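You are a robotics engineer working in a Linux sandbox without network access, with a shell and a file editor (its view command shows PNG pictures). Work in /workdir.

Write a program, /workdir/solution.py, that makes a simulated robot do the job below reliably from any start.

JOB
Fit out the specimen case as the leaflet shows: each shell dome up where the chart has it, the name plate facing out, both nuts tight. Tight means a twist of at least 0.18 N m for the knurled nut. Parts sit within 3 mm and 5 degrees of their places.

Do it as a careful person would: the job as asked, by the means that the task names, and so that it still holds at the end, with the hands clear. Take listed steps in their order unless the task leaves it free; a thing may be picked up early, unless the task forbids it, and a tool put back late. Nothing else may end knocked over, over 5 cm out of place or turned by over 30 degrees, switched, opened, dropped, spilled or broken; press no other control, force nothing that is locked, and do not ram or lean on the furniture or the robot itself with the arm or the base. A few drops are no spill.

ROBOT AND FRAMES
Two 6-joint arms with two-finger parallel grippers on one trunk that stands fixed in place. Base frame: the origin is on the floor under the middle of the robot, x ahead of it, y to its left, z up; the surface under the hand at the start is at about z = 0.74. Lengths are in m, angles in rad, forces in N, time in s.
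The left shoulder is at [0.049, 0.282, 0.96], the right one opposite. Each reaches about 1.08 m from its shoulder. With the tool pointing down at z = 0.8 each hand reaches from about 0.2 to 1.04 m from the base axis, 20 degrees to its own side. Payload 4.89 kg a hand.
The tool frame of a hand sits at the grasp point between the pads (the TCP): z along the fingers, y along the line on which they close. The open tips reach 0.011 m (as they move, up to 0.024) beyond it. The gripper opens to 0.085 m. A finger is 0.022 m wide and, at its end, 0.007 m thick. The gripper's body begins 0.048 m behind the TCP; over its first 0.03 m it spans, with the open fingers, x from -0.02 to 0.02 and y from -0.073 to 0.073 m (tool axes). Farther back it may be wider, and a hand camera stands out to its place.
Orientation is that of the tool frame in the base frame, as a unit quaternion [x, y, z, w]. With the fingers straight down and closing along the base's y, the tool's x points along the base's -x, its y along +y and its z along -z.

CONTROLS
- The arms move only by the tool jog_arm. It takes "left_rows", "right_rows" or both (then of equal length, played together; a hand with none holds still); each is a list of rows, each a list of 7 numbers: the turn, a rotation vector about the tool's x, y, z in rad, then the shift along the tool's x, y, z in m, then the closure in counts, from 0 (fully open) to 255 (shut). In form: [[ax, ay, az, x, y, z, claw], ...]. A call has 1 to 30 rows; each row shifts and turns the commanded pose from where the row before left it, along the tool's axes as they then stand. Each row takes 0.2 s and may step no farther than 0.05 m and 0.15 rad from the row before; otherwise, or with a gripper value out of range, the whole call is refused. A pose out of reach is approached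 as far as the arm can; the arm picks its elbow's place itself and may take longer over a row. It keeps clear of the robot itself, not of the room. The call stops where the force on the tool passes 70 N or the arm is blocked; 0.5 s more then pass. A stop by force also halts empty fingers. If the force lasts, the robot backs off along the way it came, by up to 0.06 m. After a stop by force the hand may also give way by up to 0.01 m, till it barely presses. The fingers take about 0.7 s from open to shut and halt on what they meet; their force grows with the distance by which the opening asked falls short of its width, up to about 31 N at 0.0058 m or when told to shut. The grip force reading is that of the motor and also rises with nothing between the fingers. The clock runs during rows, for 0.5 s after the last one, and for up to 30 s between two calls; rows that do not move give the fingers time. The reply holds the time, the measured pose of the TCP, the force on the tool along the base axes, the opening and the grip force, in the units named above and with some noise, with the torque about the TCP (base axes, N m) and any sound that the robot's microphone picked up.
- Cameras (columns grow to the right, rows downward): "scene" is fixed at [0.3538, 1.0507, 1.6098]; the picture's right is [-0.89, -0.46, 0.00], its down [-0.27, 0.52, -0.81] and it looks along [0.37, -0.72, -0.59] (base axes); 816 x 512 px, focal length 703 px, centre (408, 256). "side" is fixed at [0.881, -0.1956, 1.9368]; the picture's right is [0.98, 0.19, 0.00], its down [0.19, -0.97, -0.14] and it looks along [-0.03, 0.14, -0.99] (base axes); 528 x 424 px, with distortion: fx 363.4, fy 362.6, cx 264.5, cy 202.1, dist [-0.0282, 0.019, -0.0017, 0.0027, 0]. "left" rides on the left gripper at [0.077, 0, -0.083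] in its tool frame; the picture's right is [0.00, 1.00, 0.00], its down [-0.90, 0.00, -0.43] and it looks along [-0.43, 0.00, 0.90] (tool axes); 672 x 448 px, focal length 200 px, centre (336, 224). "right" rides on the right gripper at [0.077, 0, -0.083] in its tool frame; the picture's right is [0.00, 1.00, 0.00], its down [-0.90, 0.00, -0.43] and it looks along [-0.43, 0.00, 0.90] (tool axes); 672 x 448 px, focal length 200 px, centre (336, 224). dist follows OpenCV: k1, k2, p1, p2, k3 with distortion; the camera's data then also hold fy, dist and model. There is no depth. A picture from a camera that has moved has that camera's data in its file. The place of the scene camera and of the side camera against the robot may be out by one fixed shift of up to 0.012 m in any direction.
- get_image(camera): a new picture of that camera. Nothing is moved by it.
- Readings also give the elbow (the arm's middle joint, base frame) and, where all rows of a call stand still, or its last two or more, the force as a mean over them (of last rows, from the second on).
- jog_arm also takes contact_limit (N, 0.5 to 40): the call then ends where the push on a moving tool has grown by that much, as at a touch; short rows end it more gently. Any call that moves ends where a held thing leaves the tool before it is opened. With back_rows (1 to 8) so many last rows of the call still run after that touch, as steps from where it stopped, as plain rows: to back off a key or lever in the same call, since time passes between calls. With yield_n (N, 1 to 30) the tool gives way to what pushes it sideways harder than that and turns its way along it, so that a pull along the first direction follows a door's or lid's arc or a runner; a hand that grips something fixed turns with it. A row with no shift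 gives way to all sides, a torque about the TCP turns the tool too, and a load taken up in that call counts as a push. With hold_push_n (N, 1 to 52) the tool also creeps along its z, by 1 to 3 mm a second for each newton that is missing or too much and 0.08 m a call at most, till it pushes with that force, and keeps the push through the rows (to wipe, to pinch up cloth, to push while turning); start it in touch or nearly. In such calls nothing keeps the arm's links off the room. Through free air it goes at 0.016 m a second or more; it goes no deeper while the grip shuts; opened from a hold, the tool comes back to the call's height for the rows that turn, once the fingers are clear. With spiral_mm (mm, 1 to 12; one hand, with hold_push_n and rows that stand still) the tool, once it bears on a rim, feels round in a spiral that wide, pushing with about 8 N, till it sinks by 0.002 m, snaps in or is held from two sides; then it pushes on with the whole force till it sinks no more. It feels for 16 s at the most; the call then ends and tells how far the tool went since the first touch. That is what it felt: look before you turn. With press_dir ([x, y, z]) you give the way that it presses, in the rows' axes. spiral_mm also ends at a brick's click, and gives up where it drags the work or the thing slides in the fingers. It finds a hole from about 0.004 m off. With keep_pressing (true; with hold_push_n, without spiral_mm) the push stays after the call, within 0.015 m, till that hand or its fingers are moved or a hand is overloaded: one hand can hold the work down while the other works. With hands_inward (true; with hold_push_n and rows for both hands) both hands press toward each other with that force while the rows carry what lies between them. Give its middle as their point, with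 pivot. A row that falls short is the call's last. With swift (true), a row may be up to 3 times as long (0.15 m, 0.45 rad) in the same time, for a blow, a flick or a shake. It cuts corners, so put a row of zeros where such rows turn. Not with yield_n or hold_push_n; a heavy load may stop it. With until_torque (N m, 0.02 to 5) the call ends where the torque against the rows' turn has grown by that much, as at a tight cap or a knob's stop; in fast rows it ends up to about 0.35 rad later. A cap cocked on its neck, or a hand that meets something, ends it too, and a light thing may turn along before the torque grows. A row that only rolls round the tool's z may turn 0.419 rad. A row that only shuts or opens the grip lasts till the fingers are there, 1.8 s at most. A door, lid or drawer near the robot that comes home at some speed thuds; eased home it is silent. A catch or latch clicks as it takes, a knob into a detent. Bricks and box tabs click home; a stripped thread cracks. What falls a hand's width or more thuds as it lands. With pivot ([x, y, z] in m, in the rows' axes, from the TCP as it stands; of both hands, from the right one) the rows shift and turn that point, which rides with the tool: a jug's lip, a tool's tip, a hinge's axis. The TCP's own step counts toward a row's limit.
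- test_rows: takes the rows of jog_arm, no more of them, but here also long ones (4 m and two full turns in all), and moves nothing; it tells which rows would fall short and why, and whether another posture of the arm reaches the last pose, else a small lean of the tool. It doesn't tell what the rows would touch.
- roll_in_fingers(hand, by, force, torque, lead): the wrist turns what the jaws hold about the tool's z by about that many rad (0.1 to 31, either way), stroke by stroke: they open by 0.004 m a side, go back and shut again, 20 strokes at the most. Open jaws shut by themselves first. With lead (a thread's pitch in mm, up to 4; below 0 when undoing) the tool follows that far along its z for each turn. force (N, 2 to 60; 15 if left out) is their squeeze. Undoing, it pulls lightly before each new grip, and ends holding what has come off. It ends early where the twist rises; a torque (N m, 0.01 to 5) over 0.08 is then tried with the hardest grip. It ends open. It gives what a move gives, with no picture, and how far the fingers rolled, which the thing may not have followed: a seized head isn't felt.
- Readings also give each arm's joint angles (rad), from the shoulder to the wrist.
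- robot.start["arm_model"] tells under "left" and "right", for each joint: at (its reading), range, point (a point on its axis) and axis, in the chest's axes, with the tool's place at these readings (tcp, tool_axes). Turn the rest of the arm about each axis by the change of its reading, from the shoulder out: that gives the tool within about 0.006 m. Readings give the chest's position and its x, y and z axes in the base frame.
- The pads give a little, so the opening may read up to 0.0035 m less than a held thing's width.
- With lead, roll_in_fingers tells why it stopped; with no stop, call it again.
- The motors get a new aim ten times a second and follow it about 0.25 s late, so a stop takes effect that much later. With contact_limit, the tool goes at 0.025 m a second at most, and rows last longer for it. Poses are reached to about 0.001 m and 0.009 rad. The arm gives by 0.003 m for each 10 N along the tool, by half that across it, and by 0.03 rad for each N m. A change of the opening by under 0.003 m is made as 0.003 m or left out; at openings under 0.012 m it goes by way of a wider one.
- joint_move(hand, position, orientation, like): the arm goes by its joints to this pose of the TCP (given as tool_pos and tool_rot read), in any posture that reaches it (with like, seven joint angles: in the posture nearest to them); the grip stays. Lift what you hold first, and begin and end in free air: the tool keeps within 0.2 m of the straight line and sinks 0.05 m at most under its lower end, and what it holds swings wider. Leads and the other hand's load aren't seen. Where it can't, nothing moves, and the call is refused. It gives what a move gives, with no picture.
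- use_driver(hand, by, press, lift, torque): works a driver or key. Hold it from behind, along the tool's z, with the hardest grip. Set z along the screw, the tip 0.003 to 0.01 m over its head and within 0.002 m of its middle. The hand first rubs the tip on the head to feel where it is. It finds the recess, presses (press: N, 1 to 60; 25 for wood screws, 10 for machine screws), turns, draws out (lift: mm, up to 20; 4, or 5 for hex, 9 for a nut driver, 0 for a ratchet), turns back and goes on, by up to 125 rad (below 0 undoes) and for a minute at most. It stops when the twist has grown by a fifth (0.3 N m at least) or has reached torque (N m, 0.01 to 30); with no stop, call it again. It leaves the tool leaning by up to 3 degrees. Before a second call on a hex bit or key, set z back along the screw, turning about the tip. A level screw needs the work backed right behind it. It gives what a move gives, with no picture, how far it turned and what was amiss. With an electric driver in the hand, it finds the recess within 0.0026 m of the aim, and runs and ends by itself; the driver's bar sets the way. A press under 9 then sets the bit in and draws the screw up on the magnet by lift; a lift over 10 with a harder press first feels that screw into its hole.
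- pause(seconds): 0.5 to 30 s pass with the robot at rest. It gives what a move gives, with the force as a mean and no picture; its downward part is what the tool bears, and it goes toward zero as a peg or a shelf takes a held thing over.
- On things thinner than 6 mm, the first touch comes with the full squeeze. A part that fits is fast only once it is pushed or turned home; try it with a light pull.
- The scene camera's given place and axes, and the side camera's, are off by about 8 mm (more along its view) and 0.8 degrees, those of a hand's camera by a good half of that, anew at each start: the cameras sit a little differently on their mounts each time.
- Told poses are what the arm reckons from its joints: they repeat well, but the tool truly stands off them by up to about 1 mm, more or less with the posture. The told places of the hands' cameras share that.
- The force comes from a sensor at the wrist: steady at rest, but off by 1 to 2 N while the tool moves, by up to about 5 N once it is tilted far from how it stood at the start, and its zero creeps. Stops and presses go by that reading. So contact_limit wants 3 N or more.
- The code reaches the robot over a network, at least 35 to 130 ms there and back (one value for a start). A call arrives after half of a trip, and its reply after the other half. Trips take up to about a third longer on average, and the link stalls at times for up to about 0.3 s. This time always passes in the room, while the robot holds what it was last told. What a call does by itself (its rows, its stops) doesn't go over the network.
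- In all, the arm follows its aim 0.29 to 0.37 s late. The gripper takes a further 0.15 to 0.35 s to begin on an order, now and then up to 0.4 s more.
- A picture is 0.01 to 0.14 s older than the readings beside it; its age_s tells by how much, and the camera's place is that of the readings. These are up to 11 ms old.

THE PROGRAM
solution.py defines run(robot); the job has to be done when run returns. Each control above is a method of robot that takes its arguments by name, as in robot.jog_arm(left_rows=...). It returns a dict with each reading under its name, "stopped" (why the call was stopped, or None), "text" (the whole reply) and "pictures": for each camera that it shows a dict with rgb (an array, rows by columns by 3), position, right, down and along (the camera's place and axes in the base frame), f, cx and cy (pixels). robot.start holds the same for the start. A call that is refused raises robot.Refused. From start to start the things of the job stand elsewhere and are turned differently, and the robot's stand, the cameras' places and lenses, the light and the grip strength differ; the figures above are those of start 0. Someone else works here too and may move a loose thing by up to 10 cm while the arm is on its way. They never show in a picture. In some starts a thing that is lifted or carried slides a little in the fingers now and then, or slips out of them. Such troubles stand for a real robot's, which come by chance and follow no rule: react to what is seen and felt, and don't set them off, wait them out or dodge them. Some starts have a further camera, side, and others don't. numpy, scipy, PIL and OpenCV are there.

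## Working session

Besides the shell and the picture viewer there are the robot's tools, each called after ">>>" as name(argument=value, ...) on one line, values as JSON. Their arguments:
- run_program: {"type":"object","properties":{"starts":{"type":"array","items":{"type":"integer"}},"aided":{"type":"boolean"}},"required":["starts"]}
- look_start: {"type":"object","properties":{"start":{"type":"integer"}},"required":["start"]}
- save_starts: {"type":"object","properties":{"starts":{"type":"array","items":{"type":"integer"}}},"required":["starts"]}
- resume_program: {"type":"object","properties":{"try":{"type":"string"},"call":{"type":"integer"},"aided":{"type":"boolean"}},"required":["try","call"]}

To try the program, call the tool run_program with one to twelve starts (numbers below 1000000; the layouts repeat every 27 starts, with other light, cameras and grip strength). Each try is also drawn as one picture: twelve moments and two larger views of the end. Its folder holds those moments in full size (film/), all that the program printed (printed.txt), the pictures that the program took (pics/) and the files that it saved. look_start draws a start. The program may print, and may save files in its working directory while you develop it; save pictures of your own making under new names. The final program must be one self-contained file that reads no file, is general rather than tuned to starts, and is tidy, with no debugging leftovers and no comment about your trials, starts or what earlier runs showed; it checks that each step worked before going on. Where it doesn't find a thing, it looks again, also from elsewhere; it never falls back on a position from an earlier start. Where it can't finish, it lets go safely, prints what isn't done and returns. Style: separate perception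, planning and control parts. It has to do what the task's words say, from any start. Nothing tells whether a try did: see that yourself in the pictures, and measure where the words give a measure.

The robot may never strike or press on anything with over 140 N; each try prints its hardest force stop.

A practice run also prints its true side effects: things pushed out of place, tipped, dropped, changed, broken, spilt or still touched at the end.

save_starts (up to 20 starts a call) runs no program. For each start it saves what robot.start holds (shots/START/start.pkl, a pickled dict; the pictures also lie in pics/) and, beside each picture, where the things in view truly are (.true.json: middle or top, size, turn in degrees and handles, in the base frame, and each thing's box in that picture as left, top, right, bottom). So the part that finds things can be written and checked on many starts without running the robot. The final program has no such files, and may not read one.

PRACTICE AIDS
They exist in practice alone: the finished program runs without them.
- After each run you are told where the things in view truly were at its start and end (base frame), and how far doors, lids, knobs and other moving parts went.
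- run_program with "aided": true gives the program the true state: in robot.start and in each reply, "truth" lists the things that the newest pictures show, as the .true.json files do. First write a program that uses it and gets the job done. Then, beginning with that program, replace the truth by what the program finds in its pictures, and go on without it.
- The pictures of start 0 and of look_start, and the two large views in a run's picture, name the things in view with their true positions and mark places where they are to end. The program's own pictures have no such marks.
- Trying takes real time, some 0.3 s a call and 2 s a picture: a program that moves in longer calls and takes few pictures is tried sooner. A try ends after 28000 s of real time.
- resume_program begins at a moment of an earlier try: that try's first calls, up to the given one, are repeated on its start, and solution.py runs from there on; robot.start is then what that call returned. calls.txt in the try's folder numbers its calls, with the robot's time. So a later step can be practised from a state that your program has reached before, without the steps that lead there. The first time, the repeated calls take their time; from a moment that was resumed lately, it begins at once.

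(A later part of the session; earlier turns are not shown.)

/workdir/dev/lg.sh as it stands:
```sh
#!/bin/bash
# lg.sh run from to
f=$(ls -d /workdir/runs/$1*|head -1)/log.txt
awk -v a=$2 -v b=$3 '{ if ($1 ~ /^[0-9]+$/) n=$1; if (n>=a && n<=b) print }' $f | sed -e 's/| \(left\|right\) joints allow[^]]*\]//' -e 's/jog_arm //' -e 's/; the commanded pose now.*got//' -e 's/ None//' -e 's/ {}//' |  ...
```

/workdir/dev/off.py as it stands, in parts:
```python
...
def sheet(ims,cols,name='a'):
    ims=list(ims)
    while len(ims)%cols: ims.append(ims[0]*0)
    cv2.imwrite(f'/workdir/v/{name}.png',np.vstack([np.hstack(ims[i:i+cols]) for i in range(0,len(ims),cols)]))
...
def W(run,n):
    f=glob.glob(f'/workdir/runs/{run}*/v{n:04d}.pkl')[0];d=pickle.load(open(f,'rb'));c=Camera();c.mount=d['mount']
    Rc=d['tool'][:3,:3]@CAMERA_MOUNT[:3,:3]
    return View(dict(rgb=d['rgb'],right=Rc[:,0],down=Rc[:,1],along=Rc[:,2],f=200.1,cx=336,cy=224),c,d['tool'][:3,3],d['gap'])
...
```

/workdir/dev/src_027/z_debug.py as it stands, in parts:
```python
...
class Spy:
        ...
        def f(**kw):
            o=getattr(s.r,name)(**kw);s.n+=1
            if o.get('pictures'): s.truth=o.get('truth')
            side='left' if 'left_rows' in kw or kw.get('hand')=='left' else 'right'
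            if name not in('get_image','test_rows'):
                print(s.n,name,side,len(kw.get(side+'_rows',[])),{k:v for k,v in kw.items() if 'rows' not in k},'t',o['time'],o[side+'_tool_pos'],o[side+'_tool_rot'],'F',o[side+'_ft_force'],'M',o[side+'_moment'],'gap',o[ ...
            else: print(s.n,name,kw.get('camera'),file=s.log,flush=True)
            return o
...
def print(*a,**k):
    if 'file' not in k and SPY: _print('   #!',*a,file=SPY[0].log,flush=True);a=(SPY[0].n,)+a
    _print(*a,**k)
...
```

```bash
cd /workdir/dev; ./lg.sh 028_start58 110 130 210; cat > t1.py <<'E'
from off import *
fs=[f for f in sorted(glob.glob('/workdir/runs/028_start58/v01[123]*.pkl'))];print([f[-8:-4] for f in fs])
ims=[W('028_start58',n).rgb[::-1,::-1,::-1].astype(np.uint8) for n in (119,121) if any(str(n) in f for f in fs)] or [W('028_start58',int(f[-8:-4])).rgb[::-1,::-1,::-1].astype(np.uint8) for f in fs[1:3]]
sheet(ims,2)
E
python3 t1.py
```

```text
110 right 1 t 232.7 [0.8839, -0.4396, 0.78] [0.667, 0.745, 0.0, 0.001] F [0.7, 0.6, 0.1] M [-0.1, 0.12, 0.01] gap 0.0048 28.9 
111 right 2 t 233.8 [0.884, -0.4397, 0.7952] [0.667, 0.745, -0.001, 0.001] F [0.6, 0.0, -0.6] M [0.0, 0.1, -0.01] gap 0.0048 10.4 
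112 right 27 t 240.0 [0.7247, -0.0059, 0.8362] [-0.024, 1.0, 0.0, 0.001] F [0.7, -0.2, -0.2] M [0.03, 0.09, 0.0] gap 0.0048 29.4 
113 right 3 {'contact_limit': 8} t 241.7 [0.7247, -0.0064, 0.8251] [-0.024, 1.0, 0.0, 0.001] F [-0.1, 0.1, 1.1] M [-0.02, 0.0, 0.01] gap 0.0048 28.9 stopped in row 3 (right hand): the force on the tool changed 
   #! short divider 2: the right hand met something with its load
114 left 1 t 242.6 [0.5617, 0.5009, 0.9798] [0.001, 1.0, 0.0, -0.002] F [-0.2, -0.3, -0.9] M [0.04, -0.04, -0.01] gap 0.0849 0.0 
115 right 1 t 243.6 [0.7248, -0.0064, 0.8251] [-0.024, 1.0, 0.0, 0.001] F [0.2, 0.0, 0.6] M [0.0, 0.04, 0.01] gap 0.0048 29.4 
116 right 28 {'contact_limit': 3} t 244.7 [0.7248, -0.0063, 0.825] [-0.024, 1.0, 0.0, 0.001] F [0.3, 0.1, 1.1] M [-0.02, 0.07, 0.02] gap 0.0048 30.0 stopped in row 3 (right hand): the force on the tool changed 
117 right 1 t 246.1 [0.7248, -0.0063, 0.825] [-0.024, 1.0, 0.0, 0.001] F [0.1, 0.0, 0.5] M [0.0, 0.03, 0.01] gap 0.0099 0.0 
118 right 1 t 247.1 [0.7247, -0.0063, 0.8301] [-0.024, 1.0, 0.0, 0.001] F [1.2, 0.5, -0.4] M [-0.06, 0.17, 0.0] gap 0.0099 0.0 
119 right 5 t 249.6 [0.8017, -0.0064, 0.8765] [0.003, 1.0, 0.0, 0.001] F [0.3, -0.3, 0.0] M [0.04, 0.07, 0.0] gap 0.0849 0.0 
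120 get_image right
121 right 10 t 252.4 [0.763, 0.0073, 0.8766] [0.502, 0.865, -0.001, 0.002] F [1.3, -0.1, 0.0] M [0.03, 0.19, 0.0] gap 0.0849 0.0 
122 get_image right
123 right 17 t 256.7 [0.7626, -0.0195, 0.877] [-0.499, 0.866, -0.001, 0.002] F [0.9, 0.7, 0.3] M [-0.1, 0.15, 0.01] gap 0.0849 0.1 
124 get_image right
   #! short divider 2: a part has left the rack
125 left 1 t 257.7 [0.5616, 0.5009, 0.9798] [0.001, 1.0, 0.0, -0.002] F [-0.2, -0.5, -0.7] M [0.07, -0.03, -0.01] gap 0.0849 0.1 
126 right 1 t 258.6 [0.7626, -0.0195, 0.8769] [-0.499, 0.866, -0.001, 0.002] F [0.8, 0.7, 0.3] M [-0.1, 0.13, 0.0] gap 0.0849 0.0 
   #! short divider 2: a part has left the rack
127 left 1 t 259.6 [0.5616, 0.5009, 0.9798] [0.001, 1.0, 0.0, -0.002] F [-0.2, -0.8, -1.0] M [0.1, -0.02, -0.01] gap 0.0849 0.0 
128 right 1 t 260.5 [0.7626, -0.0195, 0.8769] [-0.499, 0.866, -0.001, 0.002] F [0.7, 0.6, 0.4] M [-0.08, 0.1, 0.0] gap 0.0849 0.1 
   #! short divider 2: a part has left the rack
129 left 1 t 261.5 [0.5616, 0.5009, 0.9798] [0.001, 1.0, 0.0, -0.002] F [-0.4, -0.5, -0.7] M [0.08, -0.06, -0.01] gap 0.0849 0.1 
130 right 1 t 262.4 [0.7626, -0.0195, 0.8769] [-0.499, 0.866, -0.001, 0.002] F [0.7, 0.5, 0.3] M [-0.08, 0.11, 0.0] gap 0.0849 0.0 
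   #! FAILED short divider 2
['0120', '0122', '0124', '0132', '0139']
```

View /workdir/v/a.png

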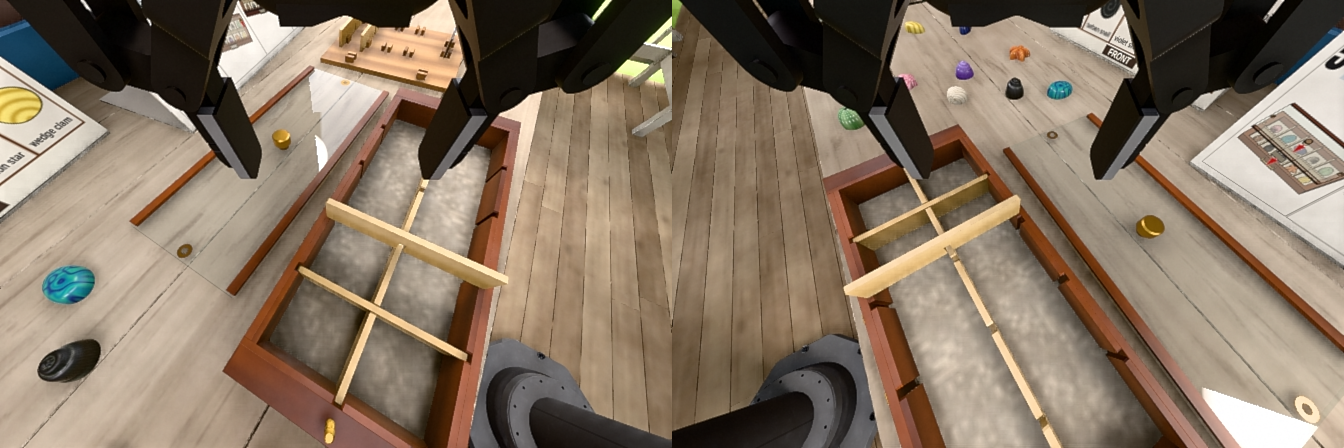

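```bash
cd /workdir/dev; wc -l src/*; cat src/a_base.py src/b_things.py
```

```text
   80 src/a_base.py
  173 src/b_things.py
  389 src/c_see.py
  120 src/d_shells.py
  286 src/e_plan.py
  145 src/f_ctl.py
  617 src/g_job.py
   89 src/z_debug.py
 1899 total
"""Fits out the specimen case: dividers, shells, name plate, lid and nuts.

Parts of this file: geometry, the things of the job, perception, planning, control, the job.
Lengths are in metres and poses are 4 x 4 matrices in the base frame unless said otherwise.
"""
from dataclasses import dataclass, field

import cv2
import numpy as np
from scipy import ndimage
from scipy.optimize import linear_sum_assignment
from scipy.spatial.transform import Rotation

# ======================================================================================
# Geometry
# ======================================================================================

MM = 0.001
DEG = np.pi / 180
TABLE = 0.74
UP = np.array([0.0, 0.0, 1.0])


def turn(vector):
    return Rotation.from_rotvec(vector).as_matrix()


def turn_vector(rotation):
    return Rotation.from_matrix(rotation).as_rotvec()


def rigid(rotation=np.eye(3), position=(0, 0, 0)):
    pose = np.eye(4)
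    pose[:3, :3], pose[:3, 3] = rotation, position
    return pose


def flat(x, y, yaw=0.0, z=0.0):
    """A level pose."""
    return rigid(turn(yaw * UP), (x, y, z))


def nudge(step):
    """The pose of a small step: three shifts, then three turns."""
    return rigid(turn(step[3:]), step[:3])


def inverse(pose):
    return rigid(pose[:3, :3].T, -pose[:3, :3].T @ pose[:3, 3])


def apply(pose, points):
    return np.asarray(points) @ pose[:3, :3].T + pose[:3, 3]


def shifted(pose, shift):
    return rigid(pose[:3, :3], pose[:3, 3] + shift)


def raised(pose, height):
    return shifted(pose, height * UP)


def at_height(pose, z):
    return raised(pose, z - pose[2, 3])


def yaw_of(pose):
    return np.arctan2(pose[1, 0], pose[0, 0])


def wrap(angle, period=2 * np.pi):
    return (angle + period / 2) % period - period / 2


def distance(a, b):
    """The level distance between two poses."""
    return float(np.hypot(*(a[:2, 3] - b[:2, 3])))


# ======================================================================================
# The things of the job. Each has its frame in the middle of its underside, x along it.
# ======================================================================================


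@dataclass
class Shape:
    """Sample points on the edges of a thing, and boxes that hide what is behind them."""
    points: np.ndarray
    tangents: np.ndarray
    boxes: np.ndarray


def line(start, end, spacing=5.0):
    start, end = np.array(start, float), np.array(end, float)
    length = np.linalg.norm(end - start)
    count = max(2, round(length / spacing))
    share = (np.arange(count)[:, None] + 0.5) / count
    return start + share * (end - start), np.tile((end - start) / length, (count, 1))


def ring(centre, radius, count):
    angle = np.arange(count) * 2 * np.pi / count
    cos, sin = np.cos(angle), np.sin(angle)
    return np.array(centre) + radius * np.c_[cos, sin, 0 * cos], np.c_[-sin, cos, 0 * cos]


def shape_from_mm(edges, boxes=()):
    return Shape(np.vstack([e[0] for e in edges]) * MM, np.vstack([e[1] for e in edges]),
                 np.array(boxes, float).reshape(-1, 2, 3) * MM)


def case_shape():
    """The front, which bears the holder of the name plate, is at -y."""
    edges = []
    for s in (1, -1):
        edges += [line((-184, s * 79.5, 38), (184, s * 79.5, 38), 7),
                  line((s * 184, -79.5, 38), (s * 184, 79.5, 38), 6)]
        for z in (38, 8):
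            edges += [line((x - 26, s * 68.5, z), (x + 26, s * 68.5, z), 8) for x in range(-130, 131, 65)]
            edges += [line((s * 160, y - 28, z), (s * 160, y + 28, z), 7) for y in (-35, 35)]
        for x in SHORT_SLOTS_MM:
            edges.append(line((x - 2, s * 73, 38), (x + 2, s * 73, 38)))
            for side in (x - 3, x + 3):
                edges += [line((side, s * 69.5, 38), (side, s * 72, 38)),
                          line((side, s * 68.5, 35), (side, s * 68.5, 11), 8)]
        edges.append(line((s * 164.5, -2, 38), (s * 164.5, 2, 38)))
        for side in (-3, 3):
            edges += [line((s * 161, side, 38), (s * 163.5, side, 38)),
                      line((s * 160, side, 35), (s * 160, side, 11), 8)]
    walls = [((-184, 68.5, 0), (184, 79.5, 38)), ((-184, -79.5, 0), (184, -68.5, 38)),
             ((160, -79.5, 0), (184, 79.5, 38)), ((-184, -79.5, 0), (-160, 79.5, 38))]
    return shape_from_mm(edges, walls)


def lid_shape():
    edges = [ring((0, 0, 24.5), 11, 24)]
    for s in (1, -1):
        edges += [line((-181.5, s * y, 7.9), (181.5, s * y, 7.9), 8) for y in (67.5, 77.5)]
        edges += [line((x, s * 68.5, 7.9), (x, s * 76.5, 7.9), 2) for x in (-181.5, 181.5)]
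        edges += [ring((s * 174, 0, 4.4), 7.8, 24), ring((s * 174, 0, 4.4), 3.5, 12)]
    rails = [((-181.5, 67.5, 0), (181.5, 77.5, 7.9)), ((-181.5, -77.5, 0), (181.5, -67.5, 7.9))]
    return shape_from_mm(edges, rails)


def strip_shape(length, thickness, height, notches=()):
    """A divider or the name plate, standing on its edge; its top face is what is looked for."""
    half, side = length / 2, thickness / 2
    ends = [-half] + [x + d for x in notches for d in (-3, 3)] + [half]
    edges = [line((x, -side + 0.8, height), (x, side - 0.8, height), 0.6) for x in ends]
    edges += [line((x, -side + 0.8, 0), (x, side - 0.8, 0), 1.2) for x in (-half, half)]
    for start, end in zip(ends[::2], ends[1::2]):
        edges += [line((start + 1, y, height), (end - 1, y, height), 3) for y in (-side, side)]
    return shape_from_mm(edges, [((-half, -side, 0), (half, side, height))])


def nut_shape():
    return shape_from_mm([ring((0, 0, 15.5), 11.7, 32), ring((0, 0, 15.5), 3, 16)])


SHORT_SLOTS_MM = (-97.5, -32.5, 32.5, 97.5)
CASE, LID, NUT = case_shape(), lid_shape(), nut_shape()
LONG_DIVIDER = strip_shape(328, 5, 26, SHORT_SLOTS_MM)
SHORT_DIVIDER = strip_shape(145, 5, 26)
PLATE = strip_shape(60, 4, 28)

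CELL_HALF = np.array([30, 33]) * MM
CASE_FLOOR, CASE_TOP, STUD_TOP = 8 * MM, 38 * MM, 54 * MM
GLASS_TOP, RACK_TOP, KNOB_MIDDLE = 4 * MM, 8 * MM, np.array([0, 0, 17 * MM])
DIVIDER_HEIGHT, PLATE_HEIGHT, NUT_HEIGHT = 26 * MM, 28 * MM, 15.5 * MM

# How the parts stand in their rack, whose x runs along the long divider. The plate's text faces its -y.
RACK_LONG = flat(0, 0, 0, 8 * MM)
RACK_SHORTS = [flat(x * MM, -106 * MM, -90 * DEG, 8 * MM) for x in (-6.5, 35.5, 77.5, 119.5)]
RACK_PLATE = flat(-70.5 * MM, -105 * MM, -90 * DEG, 8 * MM)

# Where the parts belong, in the frame of the case.
SEAT_LONG = flat(0, 0, 0, CASE_FLOOR)
SEAT_SHORTS = [flat(x * MM, 0, 90 * DEG, CASE_FLOOR) for x in SHORT_SLOTS_MM]
SEAT_PLATE = flat(0, -82 * MM, 0, 8 * MM)
SEAT_LID = flat(0, 0, 0, CASE_TOP)
SEAT_NUTS = [flat(x * MM, 0, 0, CASE_TOP + 4.4 * MM) for x in (174, -174)]


@dataclass(frozen=True)
class Piece:
    """A small loose thing. Sizes in mm; the colour is lightness, redness and yellowness against the table.

    The skew is the angle in degrees from its length to the fingers that hold it across.
    """
    name: str
    length: float
    width: float
    height: float
    colour: tuple
    arms: int = 0
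    skew: float = 0.0

    @property
    def oblong(self):
        return self.length > 1.2 * self.width

    @property
    def bulk(self):
        return solid(-self.length / 2, self.length / 2, -self.length / 2, self.length / 2, self.height)

    def outline(self, scale=1.0, count=60):
        angle = np.arange(count) * 2 * np.pi / count
        swell = 0.82 + 0.20 * np.cos(self.arms * angle) if self.arms else 1.0
        return np.c_[self.length * np.cos(angle) * swell, self.width * np.sin(angle) * swell] * scale * MM / 2


SHELLS = {shell.name: shell for shell in (
    Piece("fan scallop", 36, 36, 12, (0.2, 0.25, -0.09)),
    Piece("young paua", 48, 34, 14, (-0.55, -1.3, -0.92), skew=-3),
    Piece("rock mussel", 50, 24, 14, (-0.82, -0.27, -0.84)),
    Piece("ribbed cockle", 33, 33, 16, (0.36, -0.05, -0.06)),
    Piece("sea urchin", 36, 36, 21, (-0.33, -0.27, 0.1)),
    Piece("spotted cowrie", 40, 27, 19, (-0.7, 0.21, 0.38)),
    Piece("turban snail", 32, 32, 24, (-1.25, -0.06, -0.02)),
    Piece("violet snail", 31, 31, 21, (-0.42, 0.27, -0.64)),
    Piece("cushion star", 42, 42, 12, (-0.38, 0.42, 0.8), arms=5),
    Piece("wedge clam", 44, 29, 14, (0.0, -0.02, 0.62)))}

NUTS = [Piece(f"{which} nut", 26, 26, 15.5, (-0.3, 0.35, 1.2)) for which in ("first", "second")]

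# The chart, as seen from the front of the case: back row, then front row.
CHART = (("fan scallop", "young paua", "rock mussel", "ribbed cockle", "sea urchin"),
         ("spotted cowrie", "turban snail", "violet snail", "cushion star", "wedge clam"))


def cell_seat(name):
    """Where a shell belongs in the case. As in the leaflet, only the mussel lies along the case."""
    row = 0 if name in CHART[0] else 1
    across = SHELLS[name].oblong and name != "rock mussel"
    return flat((CHART[row].index(name) - 2) * 65 * MM, (35.5 - 71 * row) * MM, 90 * DEG * across, CASE_FLOOR)


def nearest_cell(pose):
    """The middle of the cell in which a pose lies; both are in the frame of the case."""
    return min((cell_seat(name) for name in SHELLS), key=lambda seat: distance(seat, pose))


def solid(x0, x1, y0, y1, height):
    """A plain block, in mm: the room that a thing takes up."""
    return Shape(np.zeros((0, 3)), np.zeros((0, 3)), np.array([[(x0, y0, 0), (x1, y1, height)]]) * MM)


CASE_BULK = solid(-184, 184, -86, 86, 38)
LID_BULK = solid(-182, 182, -78, 78, 25)
RACK_BULK = solid(-100, 150, -180, 25, 12)
```

```bash
cd /workdir/dev; cat src/e_plan.py src/f_ctl.py
```

```text
# ======================================================================================
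# Planning
# ======================================================================================

SIDES = {"left": 1, "right": -1}
TOOL_DOWN = np.diag([-1.0, 1.0, -1.0])
OPEN = 0.085
CLEAR_Z = TABLE + 0.09
CARRY_Z = TABLE + STUD_TOP + 0.01
CAMERA_BACK = CAMERA_MOUNT[0, 3]


def tool_pose(x, y, z, yaw=0.0, lean=0.0):
    """Fingers down. At yaw 0 they close along y and the camera is on the robot's side; a lean points them ahead."""
    return rigid(turn(yaw * UP) @ turn((0, -lean, 0)) @ TOOL_DOWN, (x, y, z))


def tool_yaw(pose):
    return np.arctan2(-pose[0, 1], pose[1, 1])


def shoulder(side):
    return np.array([0.06, 0.42 * SIDES[side], 0.96])


def within_reach(side, pose):
    """Whether the upper arm and the forearm together span the way to the wrist, and the wrist can roll so far."""
    wrist = pose[:3, 3] - 0.242 * pose[:3, 2] - shoulder(side)
    bearing = np.arctan2(wrist[1], wrist[0]) + SIDES[side] * np.arcsin(0.134 / max(np.hypot(*wrist[:2]), 0.14))
    outward, sideways = turn(bearing * UP).T[:2]
    offset = np.cross(pose[:3, 2], sideways)
    span = wrist - 0.1 * offset / np.linalg.norm(offset)
    return np.hypot(span @ outward, span[2]) < 0.804 and abs(tool_yaw(pose) - bearing) < 165 * DEG


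def pulled_in(side, pose):
    """The pose, moved toward the shoulder as far as reach demands."""
    inward = np.r_[shoulder(side)[:2] - pose[:2, 3], 0]
    for share in np.arange(0, 0.5, 0.002):
        if within_reach(side, shifted(pose, share * inward)):
            return shifted(pose, share * inward)
    return pose


def look_pose(side, place, height, yaw=0.0, lean=0.0):
    """The camera about that high over the place."""
    x, y = place[:2, 3] + CAMERA_BACK * np.array([np.cos(yaw), np.sin(yaw)])
    return pulled_in(side, tool_pose(x, y, TABLE + height + CAMERA_MOUNT[2, 3], yaw, lean))


def grip_at(x, y, z, yaw, lean, gap):
    """The tool in a thing's frame, with the lowest edge of its fingertips at that height."""
    tips = tool_pose(x, y, z + FINGER_HALF_WIDTH * abs(np.sin(lean)), yaw, lean)
    return shifted(tips, -tip_reach(gap) * tips[:3, 2])


def squared(pose, yaw=-90 * DEG):
    """The pose of a thing that looks the same from both ends, taken the way round that is nearer to the yaw."""
    return pose if abs(wrap(yaw_of(pose) - yaw)) <= 90 * DEG else pose @ flat(0, 0, np.pi)


def first_in_reach(side, grips, poses, lift=0.02):
    """The first grip with which the hand reaches the thing in all these poses, and a little above them."""
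    for grip in grips:
        if all(within_reach(side, raised(pose @ grip, height)) for pose in poses for height in (0, lift)):
            return grip
    return None


LEANS = np.arange(0, 36, 3) * DEG


def knob_grips():
    """For a squared lid."""
    return [grip_at(0, 0, 7 * MM, 90 * DEG, lean, 22 * MM) for lean in LEANS]


def swayed(grip):
    """A grip on a strip, and the same swayed to either side about the fingertips, for a little more reach."""
    tips = rigid(position=apply(grip, (0, 0, 0.02)))
    return [tips @ nudge((0, 0, 0, sway * DEG, 0, 0)) @ inverse(tips) @ grip for sway in (0, 2, -2, 4, -4, 6, -6)]


def wall_grips():
    """For the near wall of a squared case, left of its middle."""
    return [grip_at(x * MM, -74 * MM, 22 * MM, 0, lean, 11 * MM) for lean in LEANS for x in (-52, -72)]


def lid_parking(case_start, case_now):
    """A place for the lid behind the case, on the ground that the case has left free."""
    start, now = squared(case_start), squared(case_now)
    corners = np.array([(x, -0.078, 0) for x in (-0.182, 0.182)])
    for share in np.arange(0.5, 1.001, 0.02):
        place = flat(*((1 - share) * now[:2, 3] + share * start[:2, 3]),
                     (1 - share) * yaw_of(now) + share * yaw_of(start), TABLE)
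        if apply(inverse(now) @ place, corners)[:, 1].min() > 0.1:
            break
    return place


def clearance(points, bodies):
    """The level distance of each point from the nearest of the bodies."""
    least = np.full(len(points), np.inf)
    for body in bodies:
        local, (low, high) = apply(inverse(body.pose), points)[:, :2], body.shape.boxes[0, :, :2]
        least = np.minimum(least, np.linalg.norm(local - np.clip(local, low, high), axis=1))
    return least


def reaches_upright(side, place):
    return all(within_reach(side, tool_pose(*place[:2, 3], TABLE + z)) for z in (0.02, 0.1))


def bearing_of(side, place):
    x, y = place[:2, 3] - shoulder(side)[:2]
    return np.arctan2(y, x)


def least_lean(side, place):
    """How far the hand must lean to reach the place."""
    for lean in np.arange(0, 43, 3) * DEG:
        pose = flat(*place[:2, 3], 0, TABLE) @ grip_at(0.008 * (lean > 0), 0, 0, bearing_of(side, place), lean, 0.04)
        if reaches_upright(side, place) or lean and all(within_reach(side, raised(pose, z)) for z in (0, 0.04)):
            return lean
    return np.inf


DIAGONAL = 41 * DEG


def closing_yaws(piece):
    """The tool's yaws against a piece with which the fingers hold it firmly."""
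    if piece.arms:
        return np.pi / 2 + np.arange(piece.arms) * np.pi / piece.arms
    return np.arange(0, 1 if piece.oblong else 180, 3) * DEG


def release_height(shell):
    """Where the open fingers would be too wide for the cell, only their thin ends go into it."""
    return DIVIDER_HEIGHT - 5.5 * MM if shell.oblong and shell.width > 31 else 0.0


def span_of(piece, pose, frame):
    """Where a piece begins and ends along the y of a frame."""
    outline = apply(inverse(frame) @ pose, np.c_[piece.outline(), np.zeros(60)])
    return outline[:, 1].min(), outline[:, 1].max()


@dataclass
class Pinch:
    """How to take a piece: the tool, with the shut fingertips on the ground, and the opening to go down with.

    `room` is the least space between a finger and the piece, and `settled` the piece's pose once it is squeezed.
    """
    tool: np.ndarray
    width: float
    opening: float
    room: float
    settled: np.ndarray


def table_pinch(side, piece, pose, obstacles):
    lean = least_lean(side, pose)
    yaws = bearing_of(side, pose) + np.array([0, -15, 15]) * DEG if lean else yaw_of(pose) + closing_yaws(piece)
    options = []
    for yaw in wrap(yaws, np.pi):
        frame = flat(*pose[:2, 3], yaw, pose[2, 3])
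        low, high = span_of(piece, pose, frame)
        tool = frame @ grip_at(0.005 * (lean > 0), (low + high) / 2, 0, 0, lean, high - low)
        fingers = [(x, y, 0) for x in (-0.011, 0.011) for y in (low - 0.02, high + 0.02)]
        merit = min(clearance(apply(frame, fingers), obstacles).min(), 0.01) - 0.001 * abs(yaw)
        options.append((merit + within_reach(side, raised(tool, 0.04)), Pinch(tool, high - low, high - low + 0.012, 0.006, pose)))
    return max(options, key=lambda option: option[0])[1]


def cell_pinch(shell, pose, cell):
    """The fingers keep clear of the walls of the cell and, as far as that allows, of the shell."""
    off, options = inverse(cell) @ pose, []
    for angle in np.arange(0, 180, 3) * DEG:
        yaw, twist = yaw_of(off) + angle, min(wrap(angle - closing_yaws(shell), np.pi), key=abs)
        over = flat(*off[:2, 3], yaw, off[2, 3])
        low, high = span_of(shell, off, over)
        middle, lopsided = apply(over, (0, (low + high) / 2, 0)), np.mean(span_of(shell, off @ flat(0, 0, twist), over))
        for opening in np.arange(24, 48) * MM:
            corners = [(s * x, opening / 2 + y, 0) for x, y in ((0.011, 0.007), (0.007, 0.0135)) for s in (1, -1)]
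            play = CELL_HALF - 1.1 * MM - abs(apply(flat(0, 0, yaw), corners)[:, :2]).max(axis=0)
            if play.min() > 0 and abs(twist) < 50 * DEG:
                frame = flat(*np.clip(middle[:2], -play, play), yaw, off[2, 3])
                aside, across, _ = apply(inverse(frame), middle)
                room = (opening - high + low) / 2 - abs(across)
                merit = min(room, 3 * MM) - 0.4 * max(abs(aside) - 2 * MM, 0) - 5 * MM * abs(twist)
                settled = frame @ flat(aside, -lopsided, twist - angle)
                options.append((merit, cell @ frame, high - low, opening, room, cell @ settled))
    _, frame, width, *rest = max(options, key=lambda option: option[0])
    return Pinch(squared(frame, 0) @ grip_at(0, 0, 0, 0, 0, width), width, *rest)


RAKE_GAP = 16 * MM


def rake_way(side, piece, pose, obstacles):
    """The tool behind a far piece and at the end of a clear lane that leads to upright reach, or None."""
    behind, best, most = piece.length * MM / 2 + 0.017, None, 0.02
    for angle in np.array([0, -15, 15, -30, 30, -45, 45]) * DEG:
        frame = flat(*pose[:2, 3], bearing_of(side, pose) + angle, pose[2, 3])
        grip = first_in_reach(side, [grip_at(behind, 0, 0, 0, lean, RAKE_GAP) for lean in LEANS], [frame], 0.04)
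        for length in np.arange(0.03, 0.2, 0.01):
            end = frame @ flat(-length, 0)
            lane = apply(frame, np.c_[np.linspace(-length, behind, 20), np.zeros((20, 2))])
            room = min(clearance(lane, obstacles).min(), clearance(lane[:1], obstacles)[0] - 0.015, 0.04)
            if grip is not None and room > most + MM and reaches_upright(side, end @ flat(0.025, 0)):
                best, most = (frame @ grip, end @ flat(-0.006, 0) @ grip), room
    return best


def tool_for(place, in_hand, yaw):
    """The tool, turned to that yaw or its opposite, such that what it holds is at the place."""
    pose = rigid(turn(wrap(yaw, np.pi) * UP) @ TOOL_DOWN)
    return shifted(pose, place[:3, 3] - (pose @ in_hand)[:3, 3])


def free_spot(sides, near, obstacles):
    """A clear place on the table that these hands reach upright."""
    points = Grid((0.66, -0.6), (0.9, 0.55), 0.01).points(TABLE).reshape(-1, 3)
    merit = np.minimum(clearance(points, obstacles), 0.06) - 0.03 * np.linalg.norm(points - near[:3, 3], axis=1)
    for point in points[np.argsort(-merit)]:
        if all(reaches_upright(side, rigid(position=point + (0.02, 0, 0))) for side in sides):
            return rigid(position=point)
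    return None


def plate_by_corner(x, y, z, lean):
    """The name plate in the frame of the case, by a lower corner that dips and that is tipped toward the wall."""
    return rigid(turn((4 * DEG, 0, 0)) @ turn((0, lean, 0)), (x, y, z)) @ flat(-30 * MM, 0)


MOST_TORQUE = 0.28


def nut_torque(squeeze):
    """Well over the twist that counts as tight, but under that at which fingers of this strength slip."""
    return float(np.clip(0.0105 * squeeze, 0.2, MOST_TORQUE))


def spiral(pose, radius, sink):
    """A way that rubs round the pose in widening turns, sinks meanwhile, and ends in the middle."""
    shares = np.sqrt(np.arange(1, 41) / 40)
    turns = [(radius * k * np.cos(6 * np.pi * k), radius * k * np.sin(6 * np.pi * k), -sink * k * k) for k in shares]
    return [shifted(pose, shift) for shift in turns] + [raised(pose, -sink)]


def between(start, end, share):
    """A pose on the way; the yaw goes the plain way, never round the back."""
    yaws = tool_yaw(start), tool_yaw(end)
    first, last = (turn(-yaw * UP) @ pose[:3, :3] for yaw, pose in zip(yaws, (start, end)))
    rotation = turn((yaws[0] + share * (yaws[1] - yaws[0])) * UP) @ first @ turn(share * turn_vector(first.T @ last))
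    return rigid(rotation, start[:3, 3] + share * (end[:3, 3] - start[:3, 3]))


def way_through(poses, step):
    """The poses, with more between them, so that no step is longer than the rows of a jog may be."""
    way = [poses[0]]
    for start, end in zip(poses, poses[1:]):
        angle = abs(tool_yaw(end) - tool_yaw(start)) + np.arccos(np.clip(start[:3, 2] @ end[:3, 2], -1, 1))
        count = int(max(np.linalg.norm(end[:3, 3] - start[:3, 3]) / step, angle / min(0.14, 4 * step))) + 1
        way += [between(start, end, (k + 1) / count) for k in range(count)]
    return way


def over_the_top(side, start, end, z=CLEAR_Z):
    """Up, across above all that stands on the table, and down to the end."""
    rise = [pulled_in(side, at_height(start, max(z, start[2, 3])))]
    if start[2, 3] < z and distance(start, rise[0]) > 0:
        rise.insert(0, pulled_in(side, raised(start, 0.02)))
    return rise + [pulled_in(side, at_height(end, max(z, end[2, 3]))), end]


def in_place(piece, pose, place):
    angle = wrap(yaw_of(inverse(place) @ pose), np.pi) * piece.oblong
    return distance(pose, place) < 2.4 * MM and abs(angle) < 4.2 * DEG


def levelled(pose):
    return flat(pose[0, 3], pose[1, 3], yaw_of(pose), pose[2, 3])


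# ======================================================================================
# Control
# ======================================================================================


class Trouble(Exception):
    """A step didn't work."""


class Hand:
    """One arm with its gripper and camera.

    Jogs are relative, so the commanded pose is tracked in `aim`. The body that the fingers hold is the `load`;
    its pose follows the hand until it is let go or lost.
    """

    DEAD_BAND = np.array([0.0007] * 3 + [0.006] * 3)

    def __init__(self, robot, side):
        self.robot, self.side, self.camera = robot, side, Camera()
        self.load = self.in_hand = None
        self._read(robot.start)
        self.aim, self.opening = self.pose, self.gap

    def _read(self, reply):
        rotation = Rotation.from_quat(reply[f"{self.side}_tool_rot"]).as_matrix()
        self.pose = rigid(rotation, reply[f"{self.side}_tool_pos"])
        self.gap, self.squeeze = reply[f"{self.side}_finger_gap"], reply[f"{self.side}_finger_force"]
        self.joints = reply[f"{self.side}_joint angles"]
        if self.load:
            self.load.pose = self.pose @ self.in_hand
            if not self.pinching or "left the tool" in (reply["stopped"] or ""):
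                self.load = None

    def _call(self, control, **arguments):
        """Returns why the call was stopped, or None."""
        try:
            reply = control(**arguments)
        except self.robot.Refused as refusal:
            raise Trouble(f"the robot refused: {refusal}") from refusal
        self._read(reply)
        return reply["stopped"]

    def offset_from(self, pose):
        """The measured pose less the given one: three shifts and three turns, in the base's axes."""
        return np.r_[self.pose[:3, 3] - pose[:3, 3], turn_vector(self.pose[:3, :3] @ pose[:3, :3].T)]

    def _jog(self, way, **options):
        """Plays a way that begins at the aim. Returns why it was stopped, or None."""
        claw = int(np.clip(round((0.0853 - self.opening) / 0.000333), 0, 255))
        steps = [inverse(start) @ end for start, end in zip(way, way[1:])]
        rows = [[*map(float, turn_vector(step[:3, :3])), *map(float, step[:3, 3]), claw] for step in steps]
        stopped = self._call(self.robot.jog_arm, **{f"{self.side}_rows": rows}, **options)
        aim = way[-1]
        if stopped:
            passed = way_through(way, 0.0005)
            aim = min(passed, key=lambda pose: np.linalg.norm(self.offset_from(pose) * (1, 1, 1, 0.1, 0.1, 0.1)))
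        offset = self.offset_from(aim)
        offset -= np.clip(offset, -self.DEAD_BAND, self.DEAD_BAND)
        self.aim = rigid(turn(offset[3:]) @ aim[:3, :3], aim[:3, 3] + offset[:3])
        return stopped

    def move(self, *poses, step=0.04, **options):
        """Goes through the poses in straight lines. Returns why it was stopped, or None."""
        way = way_through([self.aim, *poses], step)[1:]
        for first in range(0, len(way), 28):
            stopped = self._jog([self.aim] + way[first:first + 28], **options)
            if stopped:
                return stopped
        return None

    def go(self, *poses, step=0.04):
        """A move through free air, which nothing should stop."""
        stopped = self.move(*poses, step=step)
        if stopped:
            raise Trouble(f"the {self.side} hand was {stopped}")

    def rise(self, height, step=0.04):
        self.go(raised(self.aim, height), step=step)

    def travel(self, pose, z=CLEAR_Z, step=0.04):
        self.go(*over_the_top(self.side, self.aim, pose, z), step=step)

    def tool_at(self, place):
        """The pose of the tool that brings its load to that place."""
        return place @ inverse(self.in_hand)

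    def carry(self, pose):
        """Travels with the underside of the load above all that stands on the table, and feels its way down."""
        self.check_hold()
        *way, end = over_the_top(self.side, self.aim, pose, CARRY_Z + pose[2, 3] - (pose @ self.in_hand)[2, 3])
        self.go(*way, step=0.02)
        self.check_hold()
        if np.linalg.norm((end - self.aim)[:3, 3]) > 2 * MM and self.touch(end, 8, 0.005):
            raise Trouble(f"the {self.side} hand met something with its load")
        self.check_hold()

    def touch(self, pose, limit=4.0, step=0.0025):
        """Feels its way toward the pose. Returns how far short of it the hand ended."""
        stopped = self.move(pose, step=step, contact_limit=limit)
        return float(np.linalg.norm(self.offset_from(pose)[:3])) if stopped else 0.0

    def set_opening(self, opening):
        self.opening = opening
        if self._jog([self.aim, self.aim]):
            self._jog([self.aim, self.aim])

    @property
    def pinching(self):
        return self.opening == 0 and self.gap > 1.5 * MM

    def grasp(self, body, least, most):
        """Shuts the fingers on a body, whose width between them has to lie within these bounds."""
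        self.set_opening(0)
        if not least < self.gap < most:
            self.set_opening(min(self.gap + 0.008, OPEN))
            raise Trouble(f"the {self.side} hand missed its grip")
        self.load, self.in_hand = body, inverse(self.pose) @ body.pose

    def check_hold(self):
        if not self.load:
            raise Trouble(f"the {self.side} hand lost what it held")

    def load_is_at(self, pose):
        """Corrects the grip by what was seen or felt."""
        self.check_hold()
        self.load.pose, self.in_hand = pose, inverse(self.pose) @ pose

    def screw(self, angle, lead, torque):
        """Turns what the jaws hold, stroke by stroke, and ends open. Returns whether the twist stopped it."""
        self.load = None
        stopped = self._call(self.robot.roll_in_fingers, hand=self.side, by=angle, lead=lead, torque=torque)
        self.aim, self.opening = self.pose, self.gap
        return any(word in (stopped or "") for word in ("torque", "too hard"))

    def unwind(self):
        """Rolls the upright tool back to yaw 0, the way round that the wrist allows."""
        shares = np.linspace(0, 1, 15) * (self.joints[0] - self.joints[-1])
        self._jog([self.aim @ flat(0, 0, share) for share in shares])

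    def look(self):
        picture = self.robot.get_image(camera=self.side)["pictures"][self.side]
        return View(picture, self.camera, self.pose[:3, 3], self.gap)
```

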